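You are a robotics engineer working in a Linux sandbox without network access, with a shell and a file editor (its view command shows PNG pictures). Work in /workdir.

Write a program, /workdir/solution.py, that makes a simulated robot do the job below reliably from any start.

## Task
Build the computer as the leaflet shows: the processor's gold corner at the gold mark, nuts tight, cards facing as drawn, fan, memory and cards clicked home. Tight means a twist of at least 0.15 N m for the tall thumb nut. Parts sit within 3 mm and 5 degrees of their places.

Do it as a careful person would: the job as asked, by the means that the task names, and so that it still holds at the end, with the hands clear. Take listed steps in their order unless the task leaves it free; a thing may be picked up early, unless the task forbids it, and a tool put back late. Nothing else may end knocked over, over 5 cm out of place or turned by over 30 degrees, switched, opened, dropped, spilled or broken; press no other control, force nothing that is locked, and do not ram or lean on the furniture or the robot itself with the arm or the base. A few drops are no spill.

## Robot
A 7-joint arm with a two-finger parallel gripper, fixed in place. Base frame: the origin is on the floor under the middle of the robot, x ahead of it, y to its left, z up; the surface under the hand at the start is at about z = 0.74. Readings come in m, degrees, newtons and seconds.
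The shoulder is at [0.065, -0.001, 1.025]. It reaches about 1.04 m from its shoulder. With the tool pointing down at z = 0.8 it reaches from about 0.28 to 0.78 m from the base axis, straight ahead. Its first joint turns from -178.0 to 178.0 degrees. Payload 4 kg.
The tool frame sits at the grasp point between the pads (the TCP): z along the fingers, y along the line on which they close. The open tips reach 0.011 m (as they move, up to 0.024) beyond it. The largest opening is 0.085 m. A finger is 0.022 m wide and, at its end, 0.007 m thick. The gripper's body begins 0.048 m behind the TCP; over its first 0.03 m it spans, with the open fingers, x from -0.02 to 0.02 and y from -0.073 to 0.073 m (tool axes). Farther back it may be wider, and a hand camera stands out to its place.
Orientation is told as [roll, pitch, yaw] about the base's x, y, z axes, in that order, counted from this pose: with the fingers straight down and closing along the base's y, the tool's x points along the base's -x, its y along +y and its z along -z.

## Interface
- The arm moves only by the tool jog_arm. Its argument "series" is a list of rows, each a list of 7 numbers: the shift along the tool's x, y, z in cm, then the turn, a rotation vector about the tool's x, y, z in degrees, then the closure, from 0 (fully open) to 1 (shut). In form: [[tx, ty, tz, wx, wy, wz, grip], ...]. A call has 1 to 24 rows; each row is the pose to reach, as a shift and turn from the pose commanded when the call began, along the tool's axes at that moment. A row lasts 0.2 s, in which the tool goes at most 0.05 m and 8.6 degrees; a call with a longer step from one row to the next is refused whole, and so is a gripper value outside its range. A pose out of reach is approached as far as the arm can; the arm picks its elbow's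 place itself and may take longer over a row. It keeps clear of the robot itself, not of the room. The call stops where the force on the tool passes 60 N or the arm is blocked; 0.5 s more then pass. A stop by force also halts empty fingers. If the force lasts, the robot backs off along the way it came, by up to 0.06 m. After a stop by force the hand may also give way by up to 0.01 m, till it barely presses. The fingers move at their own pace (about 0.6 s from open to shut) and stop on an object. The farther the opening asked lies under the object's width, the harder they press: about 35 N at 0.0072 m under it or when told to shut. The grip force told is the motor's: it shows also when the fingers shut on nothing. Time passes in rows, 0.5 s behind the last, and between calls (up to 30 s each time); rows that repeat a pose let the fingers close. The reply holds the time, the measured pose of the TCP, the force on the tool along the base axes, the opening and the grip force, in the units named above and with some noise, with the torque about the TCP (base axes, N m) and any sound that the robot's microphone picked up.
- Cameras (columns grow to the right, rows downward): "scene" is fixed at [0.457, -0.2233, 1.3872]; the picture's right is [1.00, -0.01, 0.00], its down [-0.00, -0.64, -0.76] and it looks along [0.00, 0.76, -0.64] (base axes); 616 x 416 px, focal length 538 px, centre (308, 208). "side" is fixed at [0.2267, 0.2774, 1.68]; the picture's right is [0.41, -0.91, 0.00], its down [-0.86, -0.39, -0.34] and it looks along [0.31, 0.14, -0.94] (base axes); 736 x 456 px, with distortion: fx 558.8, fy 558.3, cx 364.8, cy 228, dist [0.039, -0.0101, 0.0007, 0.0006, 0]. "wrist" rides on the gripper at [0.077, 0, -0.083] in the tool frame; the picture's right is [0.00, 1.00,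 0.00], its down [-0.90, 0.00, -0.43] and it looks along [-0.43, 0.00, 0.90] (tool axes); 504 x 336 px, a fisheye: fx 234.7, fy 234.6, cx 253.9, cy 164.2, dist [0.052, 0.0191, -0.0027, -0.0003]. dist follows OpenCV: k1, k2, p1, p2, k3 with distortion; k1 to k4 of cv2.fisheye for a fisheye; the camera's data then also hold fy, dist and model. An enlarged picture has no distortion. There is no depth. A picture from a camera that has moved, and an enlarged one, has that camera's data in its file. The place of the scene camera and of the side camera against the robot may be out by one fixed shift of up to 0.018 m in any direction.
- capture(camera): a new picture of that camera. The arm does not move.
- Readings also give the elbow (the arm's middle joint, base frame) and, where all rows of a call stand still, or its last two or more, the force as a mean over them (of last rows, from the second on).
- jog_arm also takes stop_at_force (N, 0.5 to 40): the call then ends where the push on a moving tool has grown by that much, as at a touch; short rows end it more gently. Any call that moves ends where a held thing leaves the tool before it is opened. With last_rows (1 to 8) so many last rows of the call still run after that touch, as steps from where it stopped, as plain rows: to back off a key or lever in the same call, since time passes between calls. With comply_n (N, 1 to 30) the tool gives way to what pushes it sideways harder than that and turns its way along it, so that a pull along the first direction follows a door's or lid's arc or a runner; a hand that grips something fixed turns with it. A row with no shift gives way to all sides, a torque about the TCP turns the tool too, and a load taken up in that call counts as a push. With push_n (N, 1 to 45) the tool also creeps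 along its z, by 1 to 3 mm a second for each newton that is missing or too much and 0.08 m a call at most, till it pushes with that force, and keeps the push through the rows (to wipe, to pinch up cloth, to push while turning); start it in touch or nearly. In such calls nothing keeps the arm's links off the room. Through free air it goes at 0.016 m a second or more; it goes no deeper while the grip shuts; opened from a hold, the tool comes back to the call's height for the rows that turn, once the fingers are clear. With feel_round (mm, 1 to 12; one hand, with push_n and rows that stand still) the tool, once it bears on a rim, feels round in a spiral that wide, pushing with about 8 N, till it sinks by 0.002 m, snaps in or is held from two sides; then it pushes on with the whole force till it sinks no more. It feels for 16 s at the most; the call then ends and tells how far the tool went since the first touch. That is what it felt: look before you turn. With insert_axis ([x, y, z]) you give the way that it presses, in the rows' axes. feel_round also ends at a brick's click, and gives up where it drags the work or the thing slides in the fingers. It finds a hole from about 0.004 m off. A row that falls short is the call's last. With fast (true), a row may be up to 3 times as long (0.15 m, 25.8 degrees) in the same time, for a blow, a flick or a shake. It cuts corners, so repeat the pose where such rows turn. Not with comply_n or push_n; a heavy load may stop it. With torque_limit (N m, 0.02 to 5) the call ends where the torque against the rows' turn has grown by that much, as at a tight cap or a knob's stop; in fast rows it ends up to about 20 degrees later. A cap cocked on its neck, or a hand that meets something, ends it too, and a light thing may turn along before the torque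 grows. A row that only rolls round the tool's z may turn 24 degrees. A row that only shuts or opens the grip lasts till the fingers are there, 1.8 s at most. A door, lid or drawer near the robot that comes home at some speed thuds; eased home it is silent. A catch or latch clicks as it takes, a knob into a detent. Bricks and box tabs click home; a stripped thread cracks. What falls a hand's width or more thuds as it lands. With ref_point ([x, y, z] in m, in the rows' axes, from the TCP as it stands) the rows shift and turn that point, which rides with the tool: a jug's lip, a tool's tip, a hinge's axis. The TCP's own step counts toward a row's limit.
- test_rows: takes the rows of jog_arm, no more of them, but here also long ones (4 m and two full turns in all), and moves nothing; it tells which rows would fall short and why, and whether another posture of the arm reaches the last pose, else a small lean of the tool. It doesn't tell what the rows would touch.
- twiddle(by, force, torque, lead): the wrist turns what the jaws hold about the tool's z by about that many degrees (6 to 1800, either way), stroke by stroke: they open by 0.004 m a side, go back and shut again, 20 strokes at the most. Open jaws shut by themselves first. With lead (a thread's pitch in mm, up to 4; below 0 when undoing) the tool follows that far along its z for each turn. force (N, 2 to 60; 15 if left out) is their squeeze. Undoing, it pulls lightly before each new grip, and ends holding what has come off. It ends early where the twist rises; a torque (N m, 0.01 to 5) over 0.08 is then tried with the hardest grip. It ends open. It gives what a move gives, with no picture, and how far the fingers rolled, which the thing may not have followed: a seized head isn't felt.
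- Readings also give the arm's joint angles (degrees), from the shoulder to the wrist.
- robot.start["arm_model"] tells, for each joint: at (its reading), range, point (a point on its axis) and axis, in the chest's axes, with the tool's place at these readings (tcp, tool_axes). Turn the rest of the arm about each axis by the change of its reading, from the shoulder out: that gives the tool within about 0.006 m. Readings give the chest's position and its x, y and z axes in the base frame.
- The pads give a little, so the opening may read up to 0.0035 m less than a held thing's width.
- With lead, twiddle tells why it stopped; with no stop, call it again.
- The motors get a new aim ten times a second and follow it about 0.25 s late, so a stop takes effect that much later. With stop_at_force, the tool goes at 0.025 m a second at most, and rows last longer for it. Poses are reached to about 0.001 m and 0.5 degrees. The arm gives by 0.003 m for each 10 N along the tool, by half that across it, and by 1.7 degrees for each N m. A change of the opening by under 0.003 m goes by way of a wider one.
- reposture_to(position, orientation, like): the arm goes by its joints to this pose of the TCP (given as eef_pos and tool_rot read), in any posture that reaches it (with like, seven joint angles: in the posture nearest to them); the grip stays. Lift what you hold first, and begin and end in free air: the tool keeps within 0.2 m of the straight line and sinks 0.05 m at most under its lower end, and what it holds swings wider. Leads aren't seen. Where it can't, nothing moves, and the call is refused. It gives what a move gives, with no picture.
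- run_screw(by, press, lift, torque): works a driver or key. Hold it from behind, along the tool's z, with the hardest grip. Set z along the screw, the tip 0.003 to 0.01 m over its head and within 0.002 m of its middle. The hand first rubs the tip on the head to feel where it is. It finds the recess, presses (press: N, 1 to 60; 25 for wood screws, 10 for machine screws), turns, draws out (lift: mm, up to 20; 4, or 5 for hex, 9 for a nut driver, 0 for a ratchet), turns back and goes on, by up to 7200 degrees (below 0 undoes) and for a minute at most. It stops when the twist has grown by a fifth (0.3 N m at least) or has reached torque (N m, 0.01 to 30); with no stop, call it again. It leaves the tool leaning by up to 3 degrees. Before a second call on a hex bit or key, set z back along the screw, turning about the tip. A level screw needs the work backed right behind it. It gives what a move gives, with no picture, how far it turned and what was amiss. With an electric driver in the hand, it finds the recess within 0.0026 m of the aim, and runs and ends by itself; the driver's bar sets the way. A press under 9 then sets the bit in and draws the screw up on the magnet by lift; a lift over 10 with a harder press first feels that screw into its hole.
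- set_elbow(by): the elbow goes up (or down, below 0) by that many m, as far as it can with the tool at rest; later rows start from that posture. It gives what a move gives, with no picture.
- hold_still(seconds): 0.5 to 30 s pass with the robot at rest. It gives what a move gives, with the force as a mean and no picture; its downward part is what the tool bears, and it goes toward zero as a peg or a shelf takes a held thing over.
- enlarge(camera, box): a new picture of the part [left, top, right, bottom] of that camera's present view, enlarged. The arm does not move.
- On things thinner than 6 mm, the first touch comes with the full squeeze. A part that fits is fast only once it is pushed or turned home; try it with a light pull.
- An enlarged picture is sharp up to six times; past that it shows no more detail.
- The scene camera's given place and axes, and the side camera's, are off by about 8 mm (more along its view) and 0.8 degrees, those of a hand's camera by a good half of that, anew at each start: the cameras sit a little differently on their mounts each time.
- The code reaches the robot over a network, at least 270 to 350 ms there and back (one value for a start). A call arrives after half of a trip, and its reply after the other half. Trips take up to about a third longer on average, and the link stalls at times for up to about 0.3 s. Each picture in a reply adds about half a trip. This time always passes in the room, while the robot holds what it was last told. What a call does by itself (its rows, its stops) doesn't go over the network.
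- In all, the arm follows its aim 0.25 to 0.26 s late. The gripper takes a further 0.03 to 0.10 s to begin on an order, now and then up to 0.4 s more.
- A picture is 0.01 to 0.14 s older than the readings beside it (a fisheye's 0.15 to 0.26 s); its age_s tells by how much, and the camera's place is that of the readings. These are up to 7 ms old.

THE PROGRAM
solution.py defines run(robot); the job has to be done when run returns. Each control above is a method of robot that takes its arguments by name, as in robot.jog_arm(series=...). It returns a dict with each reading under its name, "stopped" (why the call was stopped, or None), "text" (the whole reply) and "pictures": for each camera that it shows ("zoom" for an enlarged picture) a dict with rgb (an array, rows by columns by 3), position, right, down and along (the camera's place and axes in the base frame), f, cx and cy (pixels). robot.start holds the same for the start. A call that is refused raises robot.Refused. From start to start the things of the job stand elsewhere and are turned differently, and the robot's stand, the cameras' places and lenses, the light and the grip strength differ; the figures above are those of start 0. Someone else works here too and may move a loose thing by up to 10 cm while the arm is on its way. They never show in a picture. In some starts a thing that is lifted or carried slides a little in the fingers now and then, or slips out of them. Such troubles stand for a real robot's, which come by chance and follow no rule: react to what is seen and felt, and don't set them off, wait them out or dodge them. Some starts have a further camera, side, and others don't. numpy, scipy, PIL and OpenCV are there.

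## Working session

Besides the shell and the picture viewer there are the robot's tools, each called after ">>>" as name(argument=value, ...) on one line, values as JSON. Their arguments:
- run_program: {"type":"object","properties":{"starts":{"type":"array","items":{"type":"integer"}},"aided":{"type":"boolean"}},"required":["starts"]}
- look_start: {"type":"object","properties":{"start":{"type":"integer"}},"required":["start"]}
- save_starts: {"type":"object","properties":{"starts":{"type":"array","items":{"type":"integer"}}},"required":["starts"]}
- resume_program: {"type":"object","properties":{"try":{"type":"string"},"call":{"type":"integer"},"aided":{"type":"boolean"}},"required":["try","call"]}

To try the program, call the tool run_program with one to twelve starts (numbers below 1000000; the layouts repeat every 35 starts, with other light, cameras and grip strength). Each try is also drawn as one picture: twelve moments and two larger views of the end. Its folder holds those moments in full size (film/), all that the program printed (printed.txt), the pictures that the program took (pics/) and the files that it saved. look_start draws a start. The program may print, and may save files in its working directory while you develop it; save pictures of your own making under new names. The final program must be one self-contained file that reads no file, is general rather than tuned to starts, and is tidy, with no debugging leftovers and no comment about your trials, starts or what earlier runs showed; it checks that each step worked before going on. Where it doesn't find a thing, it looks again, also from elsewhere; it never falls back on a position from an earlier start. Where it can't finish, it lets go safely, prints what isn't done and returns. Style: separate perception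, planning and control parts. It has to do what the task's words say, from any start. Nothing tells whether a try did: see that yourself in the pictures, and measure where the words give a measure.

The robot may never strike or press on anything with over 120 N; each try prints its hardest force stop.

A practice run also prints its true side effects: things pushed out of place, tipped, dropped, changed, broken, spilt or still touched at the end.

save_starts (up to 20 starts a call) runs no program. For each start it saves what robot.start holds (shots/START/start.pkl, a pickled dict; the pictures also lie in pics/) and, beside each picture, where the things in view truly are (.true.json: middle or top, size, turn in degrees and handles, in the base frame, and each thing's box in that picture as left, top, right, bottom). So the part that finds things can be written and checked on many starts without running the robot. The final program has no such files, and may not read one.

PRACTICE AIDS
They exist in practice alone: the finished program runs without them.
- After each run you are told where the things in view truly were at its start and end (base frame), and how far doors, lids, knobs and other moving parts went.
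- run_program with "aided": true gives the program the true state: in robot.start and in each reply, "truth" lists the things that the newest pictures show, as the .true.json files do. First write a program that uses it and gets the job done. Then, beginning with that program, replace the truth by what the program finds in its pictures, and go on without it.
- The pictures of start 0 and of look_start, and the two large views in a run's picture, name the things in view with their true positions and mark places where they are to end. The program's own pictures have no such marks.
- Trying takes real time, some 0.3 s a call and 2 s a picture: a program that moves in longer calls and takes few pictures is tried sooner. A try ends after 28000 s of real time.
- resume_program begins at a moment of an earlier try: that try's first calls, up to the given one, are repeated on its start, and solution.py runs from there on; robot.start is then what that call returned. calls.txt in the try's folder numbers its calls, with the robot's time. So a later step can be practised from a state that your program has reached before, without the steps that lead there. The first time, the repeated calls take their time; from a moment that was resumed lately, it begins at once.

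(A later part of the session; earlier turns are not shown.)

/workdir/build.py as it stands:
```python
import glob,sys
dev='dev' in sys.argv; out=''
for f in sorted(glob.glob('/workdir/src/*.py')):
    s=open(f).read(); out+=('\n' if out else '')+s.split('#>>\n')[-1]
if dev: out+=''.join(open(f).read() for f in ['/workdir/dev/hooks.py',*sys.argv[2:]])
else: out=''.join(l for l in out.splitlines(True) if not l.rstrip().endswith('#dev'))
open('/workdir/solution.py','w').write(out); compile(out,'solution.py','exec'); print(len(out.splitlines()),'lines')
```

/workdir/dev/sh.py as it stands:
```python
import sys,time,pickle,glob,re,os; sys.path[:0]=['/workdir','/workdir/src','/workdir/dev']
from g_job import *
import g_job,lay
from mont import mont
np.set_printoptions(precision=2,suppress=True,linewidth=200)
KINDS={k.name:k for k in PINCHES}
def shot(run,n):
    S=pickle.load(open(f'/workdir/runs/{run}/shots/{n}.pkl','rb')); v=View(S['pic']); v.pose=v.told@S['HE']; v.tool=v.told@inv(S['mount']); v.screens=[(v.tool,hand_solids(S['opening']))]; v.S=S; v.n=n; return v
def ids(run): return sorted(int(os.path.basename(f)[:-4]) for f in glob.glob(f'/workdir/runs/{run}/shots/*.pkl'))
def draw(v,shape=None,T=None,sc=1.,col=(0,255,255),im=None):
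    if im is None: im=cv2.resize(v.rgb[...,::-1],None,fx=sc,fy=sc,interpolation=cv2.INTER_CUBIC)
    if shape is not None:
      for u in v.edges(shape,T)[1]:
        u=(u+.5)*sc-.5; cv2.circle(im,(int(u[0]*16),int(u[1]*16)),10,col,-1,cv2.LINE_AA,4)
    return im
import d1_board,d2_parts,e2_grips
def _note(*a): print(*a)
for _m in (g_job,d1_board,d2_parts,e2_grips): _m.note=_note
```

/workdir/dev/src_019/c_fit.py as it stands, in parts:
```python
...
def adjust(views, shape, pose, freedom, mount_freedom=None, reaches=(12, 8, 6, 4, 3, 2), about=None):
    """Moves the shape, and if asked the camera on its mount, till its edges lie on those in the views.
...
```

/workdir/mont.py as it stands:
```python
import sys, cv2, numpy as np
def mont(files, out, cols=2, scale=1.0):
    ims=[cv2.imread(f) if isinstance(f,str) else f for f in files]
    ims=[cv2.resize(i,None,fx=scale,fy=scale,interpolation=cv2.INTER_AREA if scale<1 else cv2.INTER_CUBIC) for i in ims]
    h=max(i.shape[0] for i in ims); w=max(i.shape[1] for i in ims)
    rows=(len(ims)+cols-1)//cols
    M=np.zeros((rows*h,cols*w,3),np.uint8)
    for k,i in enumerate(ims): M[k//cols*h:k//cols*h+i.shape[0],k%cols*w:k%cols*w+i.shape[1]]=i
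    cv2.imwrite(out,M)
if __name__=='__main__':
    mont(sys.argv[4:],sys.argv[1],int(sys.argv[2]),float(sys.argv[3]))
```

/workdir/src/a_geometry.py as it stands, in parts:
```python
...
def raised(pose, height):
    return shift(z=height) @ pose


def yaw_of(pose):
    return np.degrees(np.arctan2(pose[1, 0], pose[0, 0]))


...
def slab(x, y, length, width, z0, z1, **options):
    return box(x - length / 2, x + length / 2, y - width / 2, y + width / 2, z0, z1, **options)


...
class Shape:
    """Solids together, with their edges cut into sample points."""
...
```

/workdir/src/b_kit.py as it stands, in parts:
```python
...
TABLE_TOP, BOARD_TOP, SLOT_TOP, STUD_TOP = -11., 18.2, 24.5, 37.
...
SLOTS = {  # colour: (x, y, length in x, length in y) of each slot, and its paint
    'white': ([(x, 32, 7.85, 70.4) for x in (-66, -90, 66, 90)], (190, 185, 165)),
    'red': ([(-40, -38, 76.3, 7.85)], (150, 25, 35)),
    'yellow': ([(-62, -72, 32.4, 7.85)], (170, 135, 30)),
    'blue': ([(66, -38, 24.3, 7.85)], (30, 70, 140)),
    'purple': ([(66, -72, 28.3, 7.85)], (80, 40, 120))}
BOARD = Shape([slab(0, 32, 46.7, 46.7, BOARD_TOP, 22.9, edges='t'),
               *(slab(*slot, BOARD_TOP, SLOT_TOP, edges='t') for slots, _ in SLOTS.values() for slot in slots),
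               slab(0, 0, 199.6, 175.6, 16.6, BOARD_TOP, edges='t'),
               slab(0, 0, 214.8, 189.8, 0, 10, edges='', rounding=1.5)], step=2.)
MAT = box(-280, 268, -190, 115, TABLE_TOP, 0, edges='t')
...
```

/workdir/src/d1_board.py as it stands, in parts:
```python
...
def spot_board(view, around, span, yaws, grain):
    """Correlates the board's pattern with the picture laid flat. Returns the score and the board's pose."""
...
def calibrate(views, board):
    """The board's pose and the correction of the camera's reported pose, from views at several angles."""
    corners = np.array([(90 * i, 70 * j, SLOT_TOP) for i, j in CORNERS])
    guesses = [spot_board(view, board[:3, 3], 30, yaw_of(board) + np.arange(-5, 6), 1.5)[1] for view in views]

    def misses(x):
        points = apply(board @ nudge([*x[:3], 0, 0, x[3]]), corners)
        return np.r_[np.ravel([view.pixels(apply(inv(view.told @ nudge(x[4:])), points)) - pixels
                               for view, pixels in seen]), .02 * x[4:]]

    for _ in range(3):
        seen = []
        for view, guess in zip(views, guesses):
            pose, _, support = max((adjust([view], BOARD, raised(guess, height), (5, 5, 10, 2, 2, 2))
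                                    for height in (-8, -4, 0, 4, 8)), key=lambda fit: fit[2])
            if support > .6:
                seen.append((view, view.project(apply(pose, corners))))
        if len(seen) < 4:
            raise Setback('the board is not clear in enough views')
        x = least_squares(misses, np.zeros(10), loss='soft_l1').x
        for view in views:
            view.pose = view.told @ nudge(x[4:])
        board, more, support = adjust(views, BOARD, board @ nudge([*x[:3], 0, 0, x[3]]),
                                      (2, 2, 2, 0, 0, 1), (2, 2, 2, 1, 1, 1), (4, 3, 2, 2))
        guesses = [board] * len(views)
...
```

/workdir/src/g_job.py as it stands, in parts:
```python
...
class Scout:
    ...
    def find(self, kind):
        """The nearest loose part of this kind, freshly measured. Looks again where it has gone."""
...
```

```bash
cd /workdir && cp -r src dev/src_023; for s in 105 111 116 118 134; do echo == $s; grep -B9 -A3 -m1 "passed its limit" runs/023_start$s/log.txt | cut -c1-200; done; echo; grep -h "DROP \|SLID" runs/023_*/log.txt | cut -c1-120; grep -h "click at" runs/023_*/log.txt | awk '{print $5,$(NF-4),$(NF-3)}' | sed 's/\[.*//' | sort | uniq -c
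```

```text
== 105
[298 1280s]   truth memory [-0.4  0.3 -0.1] tilt 0
[298 1280s] slip [-0.6  0.  -1.  -0.   0.3 -0. ] 0.70
[303 1292s]   truth memory [-0.6  0.1 -0.3] tilt 0
[303 1292s] slip [-0.8 -0.1 -0.8  0.   0.2 -0. ] 0.70
[305 1294s]   truth memory [-0.  -0.6 -0.4] tilt 0
[305 1294s] board [-0.2  0.4 -0. ] 0.94
[307 1301s] touch [ 0.9  0.2  4.3 -0.   0.  -0.4] [-0.1  0.   0.8] stopped in row 17: the force on the tool changed by as much as was asked; the commanded pose now lies on the row's line, as far along
[311 1312s]   heard snap
[311 1312s] push [-0.   0.1 -0.9  0.3 -1.  -0.3] [-1.1 -1.  30.7] snap None
[313 1316s]   stopped jog_arm stopped in row 2: the force on the tool passed its limit at 60 N (the readings are from after the stop); the commanded pose is now the measured one
[313 1316s] SETBACK the arm stopped on its way (stopped in row 2: the force on the tool passed its limit at 60 N (the readings are from af)
[315 1320s] == memory module
[319 1327s] measure memory module 0.89 [ 0.3  0.7 -0. ] 0.00
== 111
[324 1349s] slip [ 0.5 -0.4  0.8 -0.   0.1 -0. ] 0.89
[329 1358s]   truth memory [ 0.7 -0.   0.3] tilt 0
[329 1358s] slip [-0.9 -0.2  4.8 -0.   1.  -0. ] 0.87
[329 1358s] SLID [-1.5 -0.1 -4.1  0.  -0.9 -0. ]
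[331 1360s]   truth memory [ 1.3 -0.2 -5. ] tilt 1
[331 1360s] board [-0.4  0.1 -0. ] 0.96
[333 1368s] touch [ 0.5 -0.  -0.1 -0.1  0.1 -0.2] [ 0.9 -1.   0.9] stopped in row 23: the force on the tool changed by as much as was asked; the commanded pose now lies on the row's line, as far along
[337 1381s]   heard snap
[337 1381s] push [-0.5 -0.2 -5.5 -0.4 -0.8 -0.2] [-1.2 -1.3 30.8] snap None
[339 1384s]   stopped jog_arm stopped in row 3: the force on the tool passed its limit at 60 N (the readings are from after the stop); the commanded pose is now the measured one
[339 1384s] SETBACK the arm stopped on its way (stopped in row 3: the force on the tool passed its limit at 60 N (the readings are from af)
[341 1388s] == memory module
[345 1395s] measure memory module 0.89 [ 0.4  0.  -0. ] 0.00
== 116
[375 1414s]   truth memory [ 0.9 -0.2 -0.6] tilt 0
[375 1414s] slip [ 0.9 -0.1 -0.6 -0.   0.8 -0. ] 0.94
[380 1423s]   truth memory [ 1.5  0.2 -0.6] tilt 0
[380 1423s] slip [-1.7  0.1  7.6  0.   1.6  0. ] 0.85
[380 1423s] SLID [-2.9 -0.1 -8.2  0.  -0.8 -0. ]
[382 1425s]   truth memory [ 2.8  0.2 -8.3] tilt 1
[382 1425s] board [ 0.4  0.3 -0. ] 0.80
[384 1432s] touch [ 0.1  0.1 -1.8  0.  -0.2 -0.1] [ 0.1  0.1 -0.1] None
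[388 1444s] push [ 1.5  0.2 -6.1 -0.5 -2.1 -0. ] [-1.9 -0.8 31. ] None None
[390 1447s]   stopped jog_arm stopped in row 3: the force on the tool passed its limit at 60 N (the readings are from after the stop); the commanded pose is now the measured one
[390 1447s] SETBACK the arm stopped on its way (stopped in row 3: the force on the tool passed its limit at 60 N (the readings are from af)
[392 1451s] == memory module
[416 1487s] SETBACK the memory module is nowhere to be seen
== 118
[248 1174s]   truth memory [-0.  -0.3  0.1] tilt 1
[248 1174s] slip [ 0.9 -0.2 -1.1 -0.   0.7 -0. ] 0.93
[253 1185s]   truth memory [ 0.8 -0.1  1.1] tilt 0
[253 1185s] slip [ 1.  -0.2 -0.3 -0.   0.8 -0. ] 0.95
[255 1188s]   truth memory [ 0.  -0.   0.4] tilt 0
[255 1188s] board [ 0. -0.  0.] 0.99
[257 1194s] touch [ 0.6 -0.4  5.1 -0.  -0.2 -0.2] [1.4 0.1 0.4] stopped in row 16: the force on the tool changed by as much as was asked; the commanded pose now lies on the row's line, as far along as
[261 1206s]   heard snap
[261 1206s] push [-0.2 -0.5 -0.9  0.4 -0.5 -0.1] [-0.4 -1.2 30.7] snap None
[263 1209s]   stopped jog_arm stopped in row 3: the force on the tool passed its limit at 60 N (the readings are from after the stop); the commanded pose is now the measured one
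[263 1209s] SETBACK the arm stopped on its way (stopped in row 3: the force on the tool passed its limit at 60 N (the readings are from af)
[265 1213s] == memory module
[269 1220s] measure memory module 0.91 [-0.1  0.2  0. ] 0.00
== 134
[341 1369s] slip [-0.9 -0.3 -0.  -0.   0.1 -0. ] 0.93
[346 1380s]   truth memory [-1.  -0.2  0.1] tilt 0
[346 1380s] slip [-2.4 -0.3  4.1 -0.   0.8 -0. ] 0.88
[346 1380s] SLID [-1.7 -0.1 -4.2  0.  -0.7 -0. ]
[348 1382s]   truth memory [ 2.1 -0.2 -4.3] tilt 1
[348 1382s] board [0.  0.1 0. ] 0.78
[350 1390s] touch [-0.1  0.   0.5 -0.  -0.   0. ] [ 0.1 -0.5  0.9] stopped in row 23: the force on the tool changed by as much as was asked; the commanded pose now lies on the row's line, as far along
[354 1402s]   heard snap
[354 1402s] push [-2.   0.3 -5.1 -0.2 -1.1  0.1] [-0.8 -1.1 31.1] snap None
[356 1405s]   stopped jog_arm stopped in row 3: the force on the tool passed its limit at 60 N (the readings are from after the stop); the commanded pose is now the measured one
[356 1405s] SETBACK the arm stopped on its way (stopped in row 3: the force on the tool passed its limit at 60 N (the readings are from af)
[358 1409s] == memory module
[362 1416s] measure memory module 0.87 [-0.3 -0.3 -0. ] 0.00

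[44 87s] SLID [-0.  -0.3 -1.3  4.9 -0.  -0. ]
[71 140s] SLID [-0.   0.1  0.1 -0.   0.   0. ]
[389 1477s] SLID [-1.   0.3  8.9 -0.  -2.   0.1]
[448 1598s] SLID [-0.9  0.3 -2.6 -0.  -0.5  0. ]
[72 167s] SLID [-0.   0.1  0.1  0.1  0.   0. ]
[341 1443s] SLID [-1.8  0.1 -4.1  0.  -0.8  0. ]
[371 1506s] SLID [-1.8  0.  -4.2  0.  -0.8  0. ]
[401 1570s] SLID [-1.8  0.  -4.3  0.  -1.1  0. ]
[461 1697s] SLID [-1.9  0.  -3.8  0.   0.1  0. ]
[72 152s] SLID [-0.   0.1  0.3  0.5  0.   0. ]
[251 742s] DROP thumb nut [-34.1   0.1 101. ] 0.00
[525 1355s] SLID [ 1.3  0.1 -4.3 -0.  -0.9 -0. ]
[44 91s] SLID [ 0.   1.2  0.3  5.5 -0.  -0. ]
[71 146s] SLID [-0.2  1.  -0.5 -0.7 -0.   0. ]
[269 1224s] SLID [ -3.1   0.   -5.7   0.  -11.2  -0. ]
[299 1292s] SLID [ -2.8  -0.   -2.   -0.  -10.9   0. ]
[329 1358s] SLID [-1.5 -0.1 -4.1  0.  -0.9 -0. ]
[397 1514s] SLID [ 0.8  0.9 11.2 -0.1 -0.8  0.1]
[457 1642s] SLID [-3.5  0.1  2.1 -0.  -7.8  0. ]
[72 144s] SLID [-0.  0.  0. -0. -0.  0.]
[199 744s] DROP thumb nut [-121.3 -148.8   86.2] 0.10
[485 1501s] SLID [ 1.  -0.1 -3.6  0.1 -1.1  0. ]
[71 149s] SLID [-0.  -0.   0.1 -0.1  0.  -0. ]
[214 1023s] DROP thumb nut [-89.9  14.2  87.6] 0.10
[334 1279s] SLID [  0.7   0.1 -10.    0.   -0.9   0. ]
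[424 1470s] SLID [-1.7 -0.1 -3.4 -0.   0.1 -0. ]
[452 1530s] DROP yellow sound card [185.9 -88.2  75.9] 0.00
[71 139s] SLID [ 0.1  0.2  0.3  0.2 -0.  -0. ]
[343 1345s] SLID [-1.7  0.  -4.3  0.  -1.   0. ]
[373 1410s] SLID [ 1.   0.5 11.2 -0.  -0.9  0.1]
[403 1471s] SLID [-1.9  0.  -3.8  0.   0.3  0. ]
[70 139s] SLID [-0.  -0.   0.2  0.  -0.  -0. ]
[291 1242s] SLID [ -0.2  -0.1 -10.4  -0.   -0.7  -0. ]
[320 1300s] SLID [-1.   0.1 -4.1  0.  -0.4  0. ]
[350 1363s] SLID [-0.8 -0.1 -3.8  0.  -0.3 -0. ]
[380 1423s] SLID [-2.9 -0.1 -8.2  0.  -0.8 -0. ]
[455 1554s] SLID [ 0.8  0.   2.6  0.   0.4 -0. ]
[71 140s] SLID [-0.1 -0.1 -1.  -2.   0.  -0. ]
[387 1470s] SLID [-2.   0.  -3.7  0.   0.1  0. ]
[446 1592s] SLID [ 1.9 -0.1  2.5  0.   0.8  0. ]
[72 146s] SLID [-0.1  1.  -0.3 -0.5  0.  -0. ]
[724 1947s] SLID [ 1.9  0.1 -2.2  0.   7.2  0. ]
[763 2036s] DROP purple radio card [ 134.5 -154.6   69.1] 0.00
[43 90s] SLID [-0.1 -0.7 -2.4  3.4 -0.  -0. ]
[70 143s] SLID [-0.  0.  0. -0.  0.  0.]
[316 1314s] SLID [ 2.1 -0.  -2.6  0.  10.1 -0. ]
[346 1380s] SLID [-1.7 -0.1 -4.2  0.  -0.7 -0. ]
      3 blue drive 12
      4 blue drive 17
      1 fan fan 8
      1 memory module 12
      4 memory module 17
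      8 purple card 17
      1 red 12 
      1 red 17 
      5 red card 17
      1 yellow 12 
      1 yellow card 12
      5 yellow card 17
```

```bash
cd /workdir && sed -n '308,316p' runs/023_start105/calls.txt | cut -c1-420; echo; sed -n '259,265p' runs/023_start118/calls.txt | cut -c1-420; grep -n "" runs/023_start118/log.txt | sed -n '104,135p' | cut -c1-200; ls runs/023_start118/film runs/023_start118/pics | head -20
```

```text
308 1303.0 s jog_arm
309 1305.5 s jog_arm
310 1308.0 s jog_arm
311 1312.4 s jog_arm
312 1314.5 s jog_arm
313 1315.7 s jog_arm
314 1317.9 s jog_arm
315 1319.8 s jog_arm
316 1322.9 s jog_arm

259 1199.1 s jog_arm
260 1201.7 s jog_arm
261 1206.1 s jog_arm
262 1207.8 s jog_arm
263 1209.0 s jog_arm
264 1211.4 s jog_arm
265 1213.2 s jog_arm
104:[231 1143s] push [ 0.7 -0.5 -0.4 -0.2 -1.5  0.2] [-1.4 -1.7 26.5] None None
105:[238 1155s] inspect fan [ 0.8  0.6 -0.6 -5.   0.7  0.3] 0.93
106:[238 1155s] == memory module
107:[242 1162s] measure memory module 0.92 [ 0.2 -0.1  0. ] 0.00
108:[245 1169s] hover [ 0.   0.1 -0.  -0.  -0.   0. ] 0.91 [0.9]
109:[247 1174s] grip [ 0.3 -0.3  0.3  0.  -0.   0.2] [ 0.4 -0.2 -0.2  0.   0.1 -0.2] 6.20 25.60 [-0.   0.1  0.2]
110:[248 1174s]   truth memory [-0.  -0.3  0.1] tilt 1
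111:[248 1174s] slip [ 0.9 -0.2 -1.1 -0.   0.7 -0. ] 0.93
112:[253 1185s]   truth memory [ 0.8 -0.1  1.1] tilt 0
113:[253 1185s] slip [ 1.  -0.2 -0.3 -0.   0.8 -0. ] 0.95
114:[255 1188s]   truth memory [ 0.  -0.   0.4] tilt 0
115:[255 1188s] board [ 0. -0.  0.] 0.99
116:[257 1194s] touch [ 0.6 -0.4  5.1 -0.  -0.2 -0.2] [1.4 0.1 0.4] stopped in row 16: the force on the tool changed by as much as was asked; the commanded pose now lies on the row's line, as far alon
117:[261 1206s]   heard snap
118:[261 1206s] push [-0.2 -0.5 -0.9  0.4 -0.5 -0.1] [-0.4 -1.2 30.7] snap None
119:[263 1209s]   stopped jog_arm stopped in row 3: the force on the tool passed its limit at 60 N (the readings are from after the stop); the commanded pose is now the measured one
120:[263 1209s] SETBACK the arm stopped on its way (stopped in row 3: the force on the tool passed its limit at 60 N (the readings are from af)
121:[265 1213s] == memory module
122:[269 1220s] measure memory module 0.91 [-0.1  0.2  0. ] 0.00
123:[272 1226s] hover [-0.2  0.1 -0.  -0.  -0.   0.1] 0.95 [0.9]
124:[274 1232s] grip [ 0.7 -0.2  0.5  0.  -0.  -0.1] [ 0.9  0.   0.1  0.  -0.  -0.1] 6.00 26.10 [ 0.  -0.1  0.4]
125:[275 1232s]   truth memory [0.3 0.1 1.1] tilt 0
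126:[275 1232s] slip [ 0.8 -0.2 -0.7 -0.  -0.  -0. ] 0.95
127:[279 1243s] SETBACK the arm stopped on its way (stopped in row 10: the force on the tool changed by as much as was asked; the commanded po)
128:[282 1248s] == memory module
129:[286 1255s] measure memory module 0.64 [ -5.7  10.5 -45.7] 83.62
130:[288 1259s] regrasp 43 None
131:[288 1259s] SETBACK there is no way to take the memory module
132:[288 1259s] == memory module
133:[292 1267s] measure memory module 0.57 [-2.3 -2.5  6.1] 97.02
134:[294 1272s] regrasp 43 None
135:[294 1272s] SETBACK there is no way to take the memory module
runs/023_start118/film:
00_0s.png
01_20s.png
02_68s.png
03_96s.png
04_125s.png
05_161s.png
06_384s.png
07_563s.png
08_792s.png
09_1019s.png
10_1397s.png
11_1629s.png

runs/023_start118/pics:
000_scene.json
000_scene.png
000_side.json
000_side.png
000_wrist.json
```

```bash
cd /workdir && f() { grep -v "truth\|stopped jog" runs/023_start$1/log.txt | sed 's/stopped in row.*//' | cut -c1-190 | sed -n "$2"; }; echo 110; f 110 '18,75p'; echo 129; f 129 '30,70p'; echo 132; cat runs/023_start132/log.txt; echo 134; grep -A4 "== fan" runs/023_start134/log.txt | head -6; grep "survey\|measure thumb" runs/023_start134/log.txt
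```

```text
110
[72 152s] SLID [-0.   0.1  0.3  0.5  0.   0. ]
[74 155s] board [-0.1  0.  -0. ] 0.87
[76 161s] touch [-0.1 -0.6  8.2 -0.2 -0.3  0.3] [ 0.4 -0.1 -2.4] 
[77 170s] feel [ 0.6 -1.5 -1.1  1.  -0.1 -0.1] [-1.6 -1.6  5.3] time_s: 170.1; eef_pos: [0.436, 0.4988, 0.8051]; tool_rot: [0.1, 0.9, -135.1]; force: [0.5, 0.8, -2.3]; mean force: [-1.6, -1.
[84 183s] inspect heat sink [ 0.9 -0.8  0.4  0.  -0.1  0. ] 0.74
[84 183s] == thumb nut
[88 190s] measure thumb nut 0.87 [-0.4  0.1 -0. ] 0.00
[91 196s] hover [ 1.1 -1.2  0.   0.   0.  -0. ] 0.03 [0.1]
[91 196s] SETBACK the thumb nut has moved
[93 200s] == thumb nut
[97 207s] measure thumb nut 0.03 [ 16.4  -7.7 -10.4] 79.16
[103 219s] measure thumb nut 0.93 [-3.3 -1.3 -5.3] 0.00
[105 223s] regrasp 31 (np.float64(4.999999992450569), np.float64(5.0), array([-200. , -150. ,   42.7]))
[108 230s] hover [ 0.2 -0.1 -0.  -0.  -0.  -0.1] 0.70 [0.8]
[110 235s] grip [ 0.3  0.8  0.2 -0.1  0.1 -0.1] [ 0.   0.6 -0.5 -0.1  0.1 -0.1] 21.40 23.10 [ 0.1 -0.1  0.2]
[111 235s] slip [-0.3 -0.2  0.   0.  -0.1  0. ] 0.38
[116 252s] put [-0.   0.4  0.  -0.1 -0.4  0.1] [-0.2 -0.3  0.3]
[123 264s] measure thumb nut 0.04 [-4.   2.2  4.3] 82.45
[129 276s] measure thumb nut 0.51 [-0.3 -0.5 -2. ] 79.32
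[131 280s] regrasp 23 (np.float64(0.7570354598353504), np.float64(10.000000000000085), array([-125.8, -150.6,   11.1]))
[134 286s] hover [-0.1  0.1 -0.7  0.  -0.2 -0. ] 0.63 [0.5]
[136 292s] grip [-0.4  0.1  0.4  0.1 -0.1 -0.1] [-0.3  0.2 -0.1  0.1 -0.1 -0.1] 21.60 22.10 [-0.2 -0.1 -0.2]
[137 292s] slip [-0.2 -0.1 -0.5  0.  -1.4  0. ] 0.49
[142 310s] put [ 0.7 -0.6 -0.2  0.1 -0.2  0.1] [-0.7  0.   0.5]
[149 325s] measure thumb nut 0.35 [ 1.3  1.  -5. ] 79.39
[155 338s] measure thumb nut 0.33 [ 2.2 -2.4 -0.4] 81.12
[171 382s] measure thumb nut 0.34 [-1.7  2.  -0.5] 80.27
[175 389s] measure thumb nut 0.17 [  3.4 -16.7  -9.6] 80.74
[179 398s] measure thumb nut 0.26 [ 1.5 -0.2  1.4] 83.29
[195 439s] measure thumb nut 0.45 [-0.7 -2.5 -0.8] 80.70
[197 443s] regrasp 21 (np.float64(40.70075660105837), np.float64(39.99999999999997), array([-140. ,  -70. ,   42.7]))
[200 454s] hover [-0.2  0.1 -0.5 -0.   0.3  0.1] 0.68 [0.6]
[202 460s] grip [ 0.8 -0.7  0.6 -0.2  0.3  0.1] [ 0.8 -1.   0.2 -0.1  0.3  0.1] 21.40 22.80 [ 0.   0.1 -0.1]
[203 460s] slip [-0.  -0.4 -0.   0.  -0.4 -0. ] 0.60
[208 478s] put [ 0.  -0.2  0.2  0.   0.1 -0.1] [-0.3  0.1  1.8]
[215 491s] measure thumb nut 0.85 [ 0.3 -0.3 -0.2] 0.00
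[218 496s] hover [-0.1 -0.  -0.  -0.   0.  -0. ] 0.76 [0.9]
[220 502s] grip [ 0.9  0.6  0.4  0.1  0.2 -0. ] [ 1.   0.5  0.   0.1  0.3 -0. ] 22.20 22.90 [ 0.1 -0.2  0.4]
[221 502s] slip [-0.5 -0.1  0.3  0.  -0.   0. ] 0.44
[226 511s] slip [-0.4 -0.1  0.2  0.  -0.1  0. ] 0.46
[228 513s] board [ 0.1  0.3 -0. ] 0.94
[230 520s] touch [-0.4 -0.6  4.9 -0.1 -0.   0. ] [-0.3 -0.7 -1.8] 
[231 580s] twiddle [-0.5  0.   4.1] 179.27 900.00 None
[233 650s] twiddle [0.  1.  2.2] 179.55 910.00 None
[235 707s]   stopped twiddle it turns too hard, or the strokes slip, at about 0.23 N m
[235 707s] twiddle [-0.4  1.4  2. ] 179.50 519.00 it turns too hard, or the strokes slip, at about 0.23 N m
[235 707s] SETBACK the nut does not come tight
[238 713s] == thumb nut
[242 722s] measure thumb nut 0.62 [-1.5 -1.9 -7. ] 0.00
[245 729s] hover [-2.  -0.3  0.  -0.  -0.  -0. ] 0.51 [0.7]
[247 734s] grip [-0.9  0.6  0.2 -0.1 -0.4 -0. ] [-0.8  0.1 -0.4  0.  -0.4 -0. ] 22.00 22.80 [-0.2  0.7  0.2]
[248 734s] slip [-1.3 -0.1 -0.7  0.  -1.  -0. ] 0.29
[251 742s] SETBACK the arm stopped on its way (
[251 742s] DROP thumb nut [-34.1   0.1 101. ] 0.00
[259 756s] DROPVIEWS
[259 756s] == thumb nut
[263 764s] measure thumb nut 0.84 [ 0.1 -0.1 -0. ] 0.00
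[266 769s] hover [-0.2  0.1 -0.  -0.  -0.  -0. ] 0.80 [0.9]
129
[103 205s] touch [-0.5 -0.3  5.4  0.  -0.   0. ] [ 0.5 -1.2  0.1] 
[104 266s] twiddle [-0.7 -0.2  3.9] 179.39 920.00 None
[106 337s] twiddle [-0.9 -0.5  2.9] 179.15 920.00 None
[108 407s]   stopped twiddle the twist at the wrist rose to the torque asked for
[108 407s] twiddle [-0.6 -0.3  3.2] 179.72 574.00 the twist at the wrist rose to the torque asked for
[115 418s] inspect thumb nut [-0.2 -0.6 -0.6 -0.1  0.2  0. ] 0.86
[115 418s] == thumb nut
[119 426s] measure thumb nut 0.91 [ 0.4  0.2 -0. ] 0.00
[122 432s] hover [-0.1  0.3 -0.  -0.   0.   0.1] 0.83 [0.9]
[124 437s] grip [-0.5 -1.1 -0.9 -0.2  0.2 -0.2] [-0.6 -0.7 -1.1 -0.1 -0.1 -0.1] 21.70 35.00 [-0.4 -0.8  0.8]
[125 437s] slip [-0.5 -0.2  0.4  0.   0.1 -0. ] 0.79
[130 446s] slip [-0.2 -0.3  2.1  0.  -0.3 -0. ] 0.66
[132 449s] board [-0.  -0.5  0. ] 0.99
[134 454s] touch [-0.4  0.1  7.2 -0.  -0.   0. ] [-0.4  0.   1.1] 
[135 460s] feel [-0.5  0.   7.1  1.1 -0.1  0.7] [-1.4 -1.   7.2] time_s: 460.1; eef_pos: [0.5969, 0.3759, 0.8426]; tool_rot: [0.1, 1.0, -134.1]; force: [1.4, -0.1, 0.6]; mean force: [-1.44, 
[137 462s] slip [-0.3 -0.2  2.3  0.   0.1 -0. ] 0.82
[139 463s] board [0.2 0.4 0. ] 1.00
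[141 468s] touch [-0.5  0.1  7.2  0.  -0.2  0.1] [0.6 0.  0.8] 
[142 474s] feel [-0.5 -0.1  7.1  1.5 -0.4  0.2] [-1.7 -1.   7.2] time_s: 474.3; eef_pos: [0.5971, 0.3761, 0.8426]; tool_rot: [0.4, 1.4, -134.6]; force: [0.1, 0.7, 0.9]; mean force: [-1.7, -1
[144 476s] slip [-0.3 -0.2  2.3  0.   0.2 -0. ] 0.77
[145 478s] SETBACK the arm stopped on its way (
[148 483s] == thumb nut
[152 490s] measure thumb nut 0.55 [  0.5  -2.  -13.7] 0.00
[170 538s] measure thumb nut 0.17 [11.8  9.1 -9.8] 85.44
[174 546s] measure thumb nut 0.24 [-2.  -2.5  9. ] 83.27
[178 554s] measure thumb nut 0.18 [-4.5 -6.   3.7] 81.46
[194 593s] measure thumb nut 0.26 [-0.   2.3 -5.4] 80.87
[198 600s] measure thumb nut 0.15 [ -6.  -11.9  -2.3] 77.43
[202 607s] measure thumb nut 0.16 [-10.5  10.3  -2.9] 83.68
[202 607s] SETBACK the thumb nut is nowhere to be seen
[203 610s] == thumb nut
[207 618s] measure thumb nut 0.84 [ 0.2  0.6 -0. ] 0.00
[210 623s] hover [ 0.   0.3 -0.  -0.   0.  -0.1] 0.85 [0.9]
[212 628s] grip [ 1.9  0.5 -0.1 -0.1 -0.   0.1] [ 1.9  0.4 -0.3  0.  -0.  -0.4] 21.50 35.10 [-0.2  0.2 -0.1]
[213 628s] slip [-0.3 -0.1  0.3  0.  -0.2  0. ] 0.62
[217 638s] SETBACK the arm stopped on its way (
[218 640s]   heard thud
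[218 640s] == thumb nut
[222 646s] measure thumb nut 0.54 [ 11.5 -11.8 -39.7] 0.00
[228 657s] measure thumb nut 0.17 [  3.9  12.1 -13.4] 84.23
[244 699s] measure thumb nut 0.17 [ 8.3  2.1 -0. ] 0.00
132
[16 26s] calibrated [484.1 477.8 742.2  -0.    0.  -45.1] [-1.1  2.  -3.4  0.6  0.1 -0.2] 0.73
134
[283 1248s] == fan
[287 1255s] measure fan 0.92 [-1.4 -1.3 -1. ] 177.01
[289 1259s] regrasp 33 None
[289 1259s] SETBACK there is no way to take the fan
[289 1259s] == fan
[293 1268s] measure fan 0.84 [ 0.3 -0.1  0.3] 176.07
[28 54s] survey [('mem', 256, 65, 17, 0.87), ('mem', 145, 65, 17, 0.82), ('mem', 182, 65, 17, 0.8), ('mem', 219, 65, 17, 0.65), ('red', 196, -28, 30, 0.87), ('blu', 220, -150, 23, 0.77), ('yel', 187, -88, 24, 0.84), ('pur', 135, -152, 20, 0.75), ('fan', 15, -151, 8, 0.8), ('pro', -75, -150, 13, 0.79), ('hea', -199, -153, 8, 0.6), ('thu', -270, 102, 21, 0.86), ('thu', -336, -35, 12, 0.83), ('thu', -177, 84, 21, 0.77), ('thu', -186, -7, 21, 0.75)]
[86 174s] measure thumb nut 0.86 [-0.  -0.5 -0. ] 0.00
[117 401s] measure thumb nut 0.89 [-0.1 -0.4 -0. ] 0.00
[126 418s] measure thumb nut 0.06 [  8.8  16.2 -13.6] 79.71
[132 430s] measure thumb nut 0.52 [0.6 0.5 1.8] 81.95
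[153 482s] measure thumb nut 0.84 [-0.5 -0.7  0.7] 0.00
[184 706s] measure thumb nut 0.88 [-0.4 -0.  -0. ] 0.00
[215 931s] measure thumb nut 0.95 [-0.8 -0.8 -2.1] 179.76
[236 981s] measure thumb nut 0.49 [  5.6   7.4 -11.5] 81.51
[256 1028s] measure thumb nut 0.82 [ 2.8  2.8 -0. ] 0.00
```

```bash
cd /workdir && cat > exp/jam.py <<'E'
def run(robot):
    def show(tag, r): print(tag, r['time_s'], r['eef_pos'], r['force'], r['opening'], r['gripper_force'], r.get('stopped'), r['text'][r['text'].find('chest axes'):][70:300].replace('\n', '; '))
    show('start', robot.start)
    def pic(name):
        cv2.imwrite(name + '.png', robot.enlarge(camera='wrist', box=[150, 20, 350, 220])['pictures']['zoom']['rgb'][..., ::-1])
    pic('a')
    show('open', robot.jog_arm(series=[[0, 0, 0, 0, 0, 0, 1 - 13 / 85.3]])); pic('b')
    show('wait', robot.hold_still(seconds=2))
    show('unload', robot.jog_arm(series=[[0, 0, -.3 * k, 0, 0, 0, 1 - 13 / 85.3] for k in (1, 2, 3, 3, 3)])); pic('c')
    show('wait', robot.hold_still(seconds=2))
    show('open', robot.jog_arm(series=[[0, 0, 0, 0, 0, 0, 1 - 18 / 85.3]])); pic('d')
E
python build.py dev exp/jam.py; grep -h "\] grip" runs/023_start{105,111,116,118,134,108,112,113,114}/log.txt | awk '{for(i=1;i<=NF;i++) if ($i ~ /^[56]\.[0-9]0$/) printf "%s/%s ", $i,$(i+1)}'; echo; grep -h "\] feel" runs/023_start110/log.txt | head -1 | cut -c1-100
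```

```text
1389 lines
5.80/41.60 6.10/41.70 6.00/40.60 5.80/40.90 5.70/41.20 6.10/33.00 6.20/33.50 5.90/33.20 6.10/33.50 5.80/32.80 5.60/32.40 5.90/43.20 6.00/43.10 6.20/43.50 6.00/43.50 5.70/43.40 5.90/43.20 6.20/25.60 6.00/26.10 5.50/25.10 5.40/25.30 6.10/33.40 6.20/33.60 6.30/33.40 5.50/33.40 5.60/33.00 6.10/33.60 5.90/33.40 6.00/32.70 5.80/33.20 5.70/32.40 5.60/32.90 6.00/36.40 5.90/36.70 5.70/36.20 6.00/36.20 5.80/35.80 5.60/35.70 6.00/23.80 6.10/23.60 6.30/23.80 6.30/23.60 5.60/22.70 6.00/26.70 6.10/26.80 6.00/26.80 5.80/26.30 5.50/26.10 5.80/26.00 
[77 170s] feel [ 0.6 -1.5 -1.1  1.  -0.1 -0.1] [-1.6 -1.6  5.3] time_s: 170.1; eef_pos: [0.436, 0.49
```

>>> resume_program(try="023_start118", call=261, aided=true)

```text
start 118: the program ran to its end; ended at 1219 s after 9 calls; force stops 0; side effects: wj pc base is still touched; wj pc fan is still touched; picture: runs/024_start118/film.png
truly, at the start (base frame, m): main board middle [0.434, 0.421, 0.769], turned -44.0 degrees; processor middle [0.275, 0.366, 0.764], turned -40.0 degrees; heat sink middle [0.196, 0.464, 0.766], turned -47.0 degrees; tall thumb nut middle [0.217, 0.59, 0.772], turned 139.0 degrees; tall thumb nut middle [0.301, 0.509, 0.772], turned -167.0 degrees; tall thumb nut middle [0.285, 0.621, 0.772], turned -160.0 degrees; tall thumb nut middle [0.331, 0.59, 0.772], turned 63.0 degrees; orange fan middle [0.337, 0.301, 0.758], turned -39.0 degrees; memory module middle [0.583, 0.366, 0.767], turned -44.0 degrees; memory module middle [0.609, 0.34, 0.767], turned -44.0 degrees; memory module middle [0.636, 0.314, 0.767], turned -44.0 degrees; memory module middle [0.662, 0.288, 0.767], turned -44.0 degrees; red graphics card middle [0.554, 0.263, 0.78], turned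 -44.0 degrees; blue flash drive middle [0.486, 0.16, 0.773], turned -44.0 degrees; yellow sound card middle [0.506, 0.227, 0.774], turned -44.0 degrees; purple radio card middle [0.424, 0.218, 0.77], turned -44.0 degrees
truly, at the end (base frame, m): main board middle [0.433, 0.422, 0.769], turned -44.0 degrees; processor middle [0.455, 0.445, 0.774], turned -44.0 degrees; heat sink middle [0.456, 0.445, 0.793], turned -45.0 degrees; tall thumb nut middle [0.455, 0.495, 0.802], turned 64.0 degrees; tall thumb nut middle [0.405, 0.444, 0.802], turned 150.0 degrees; tall thumb nut middle [0.456, 0.393, 0.802], turned 157.0 degrees; tall thumb nut middle [0.506, 0.445, 0.802], turned 23.0 degrees; orange fan middle [0.456, 0.445, 0.812], turned -44.0 degrees; memory module middle [0.408, 0.491, 0.785], turned -45.0 degrees; memory module middle [0.609, 0.34, 0.767], turned -44.0 degrees; memory module middle [0.635, 0.314, 0.767], turned -44.0 degrees; memory module middle [0.662, 0.288, 0.767], turned -44.0 degrees; red graphics card middle [0.553, 0.263, 0.78], turned -44.0 degrees; blue flash drive middle [0.486, 0.16, 0.773], turned -44.0 degrees; yellow sound card middle [0.505, 0.227, 0.774], turned -44.0 degrees; purple radio card middle [0.423, 0.218, 0.77], turned -44.0 degrees
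start 1206.1 [0.4085, 0.4905, 0.805] [1.0, 0.0, 32.9] 0.006 26.1 None , 1.0]]; heard: snap
open 1208.3 [0.4083, 0.4906, 0.804] [0.1, 0.4, -0.6] 0.0128 0.1 None 
wait 1211.7 [0.4084, 0.4906, 0.8041] [0.8, 0.1, -0.5] 0.0128 0.1 None 
unload 1213.5 [0.4061, 0.4862, 0.7935] [1.2, 2.5, 6.4] 0.0128 0.3 None , 1.0]]
wait 1216.9 [0.4061, 0.4861, 0.7935] [0.6, 1.7, 6.8] 0.0128 0.4 None , 1.0]]
open 1218.5 [0.4044, 0.4872, 0.7932] [-1.4, 2.7, -0.3] 0.0175 0.1 None
```

```bash
cd /workdir/dev && cat > t21.py <<'E'
from sh import *
run='023_start132'; N=ids(run); V=[shot(run,n) for n in N]; B=V[-1].S['board']; print(N,B[:3,3],V[0].S['truth'][0])
ims=[]
for v in V:
    v.pose=v.told
    s,g=spot_board(v,B[:3,3],30,yaw_of(B)+np.arange(-5,6),1.5)
    fits=[adjust([v],BOARD,raised(g,h),(5,5,10,2,2,2)) for h in (-8,-4,0,4,8)]
    print(round(float(s),2),g[:3,3],[(round(f[0][2,3]),round(f[2],2)) for f in fits])
    f=max(fits,key=lambda f:f[2]); ims.append(draw(v,BOARD,f[0],1))
mont(ims[:6],'/workdir/v/a.png',3,.6)
E
python t21.py
```

```text
[4, 6, 8, 10, 12, 14, 16] [485. 480. 750.] {'name': 'main board', 'centre': [0.484, 0.477, 0.769], 'size': [0.215, 0.19, 0.037], 'yaw': -45.0, 'tilt': 0, 'foot_top_z': [0.751, 0.788]}
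0.46 [485.  481.5 750. ] [(745, np.float64(0.75)), (747, np.float64(0.76)), (747, np.float64(0.76)), (747, np.float64(0.75)), (747, np.float64(0.74))]
0.54 [485. 474. 750.] [(745, np.float64(0.7)), (747, np.float64(0.71)), (743, np.float64(0.72)), (743, np.float64(0.74)), (750, np.float64(0.56))]
0.55 [486.5 477.  750. ] [(744, np.float64(0.7)), (746, np.float64(0.79)), (746, np.float64(0.78)), (748, np.float64(0.6)), (751, np.float64(0.53))]
0.54 [489.5 474.  750. ] [(748, np.float64(0.74)), (748, np.float64(0.73)), (748, np.float64(0.73)), (748, np.float64(0.73)), (748, np.float64(0.68))]
0.48 [486.5 477.  750. ] [(743, np.float64(0.74)), (742, np.float64(0.77)), (743, np.float64(0.74)), (744, np.float64(0.64)), (752, np.float64(0.56))]
0.64 [485. 483. 750.] [(749, np.float64(0.78)), (749, np.float64(0.78)), (751, np.float64(0.7)), (752, np.float64(0.7)), (758, np.float64(0.51))]
0.43 [480.5 480.  750. ] [(738, np.float64(0.87)), (744, np.float64(0.69)), (744, np.float64(0.69)), (750, np.float64(0.56)), (754, np.float64(0.51))]
```

View /workdir/v/a.png

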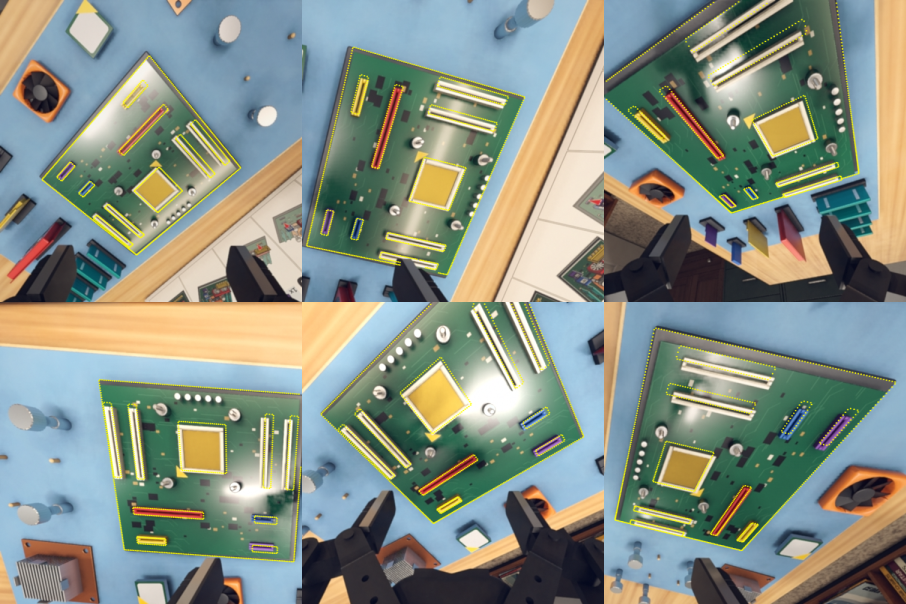

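```bash
cd /workdir && python - <<'E'
def sub(f,a,b,n=1):
    s=open(f).read(); assert a in s,(f,a); open(f,'w').write(s.replace(a,b,n))
sub('src/b_kit.py','''BOARD = Shape([slab(0, 32, 46.7, 46.7, BOARD_TOP, 22.9, edges='t'),
               *(slab(*slot, BOARD_TOP, SLOT_TOP, edges='t') for slots, _ in SLOTS.values() for slot in slots),
               slab(0, 0, 199.6, 175.6, 16.6, BOARD_TOP, edges='t'),
''','''SOCKETS = Shape([slab(0, 32, 46.7, 46.7, BOARD_TOP, 22.9, edges='t'),
                 *(slab(*slot, BOARD_TOP, SLOT_TOP, edges='t') for slots, _ in SLOTS.values() for slot in slots)], step=2.)
BOARD = Shape([*SOCKETS.solids, slab(0, 0, 199.6, 175.6, 16.6, BOARD_TOP, edges='t'),
''')
sub('src/d1_board.py','''            pose, _, support = max((adjust([view], BOARD, raised(guess, height), (5, 5, 10, 2, 2, 2))
                                    for height in (-8, -4, 0, 4, 8)), key=lambda fit: fit[2])
            if support > .6:
''','''            starts = (adjust([view], SOCKETS, raised(guess, height), (5, 5, 10, 2, 2, 2))[0] for height in (-8, -4, 0, 4, 8))
            pose, _, support = max((adjust([view], BOARD, start, (2, 2, 3, 1, 1, 1), reaches=(4, 3, 2)) for start in starts),
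                                   key=lambda fit: fit[2])
            if support > .6:
''')
sub('src/d1_board.py',"for _ in range(3):\n        seen","for _ in range(2):\n        seen")
E
cd dev && cat > t22.py <<'E'
from sh import *
from multiprocessing import Pool
d1_board.note=lambda *a: None
def one(run):
    N=ids(run)[:7]; V=[shot(run,n) for n in N]; B=V[-1].S['board']; T=V[0].S['truth']
    for v in V: v.pose=v.told
    t=time.time()
    try: b,c=calibrate(V,B)
    except Setback as e: return run,str(e)
    sup=adjust(V,BOARD,b,[0]*6,reaches=(2,))[2]
    return run,(b[:3,3]-1000*np.array([*T[0]['centre'][:2],.751])) if T else b[2,3],round(sup,2),round(time.time()-t,1)
runs=[r for r in sorted(os.listdir('/workdir/runs')) if '019'<r<'024' and len(ids(r))>6]
with Pool(2) as p:
    R=p.map(one,runs)
print(len(R)); [print(*r) for r in R if len(r)<3 or r[2]<.95 or abs(r[1]).max()>.9]; print(np.mean([r[1] for r in R if len(r)>2],0),np.std([r[1] for r in R if len(r)>2],0),R[0])
E
OMP_NUM_THREADS=1 python t22.py
```

```text
38
021_start27 [-0.02  0.91  0.14] 0.96 5.6
022_start35 [ 0.94 -0.63 -0.3 ] 0.97 5.7
022_start5 [ 0.13  0.67 -0.28] 0.94 5.5
[0.09 0.12 0.02] [0.35 0.47 0.24] ('019_start1', array([ 0.07, -0.06, -0.04]), np.float64(0.97), 5.9)
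```

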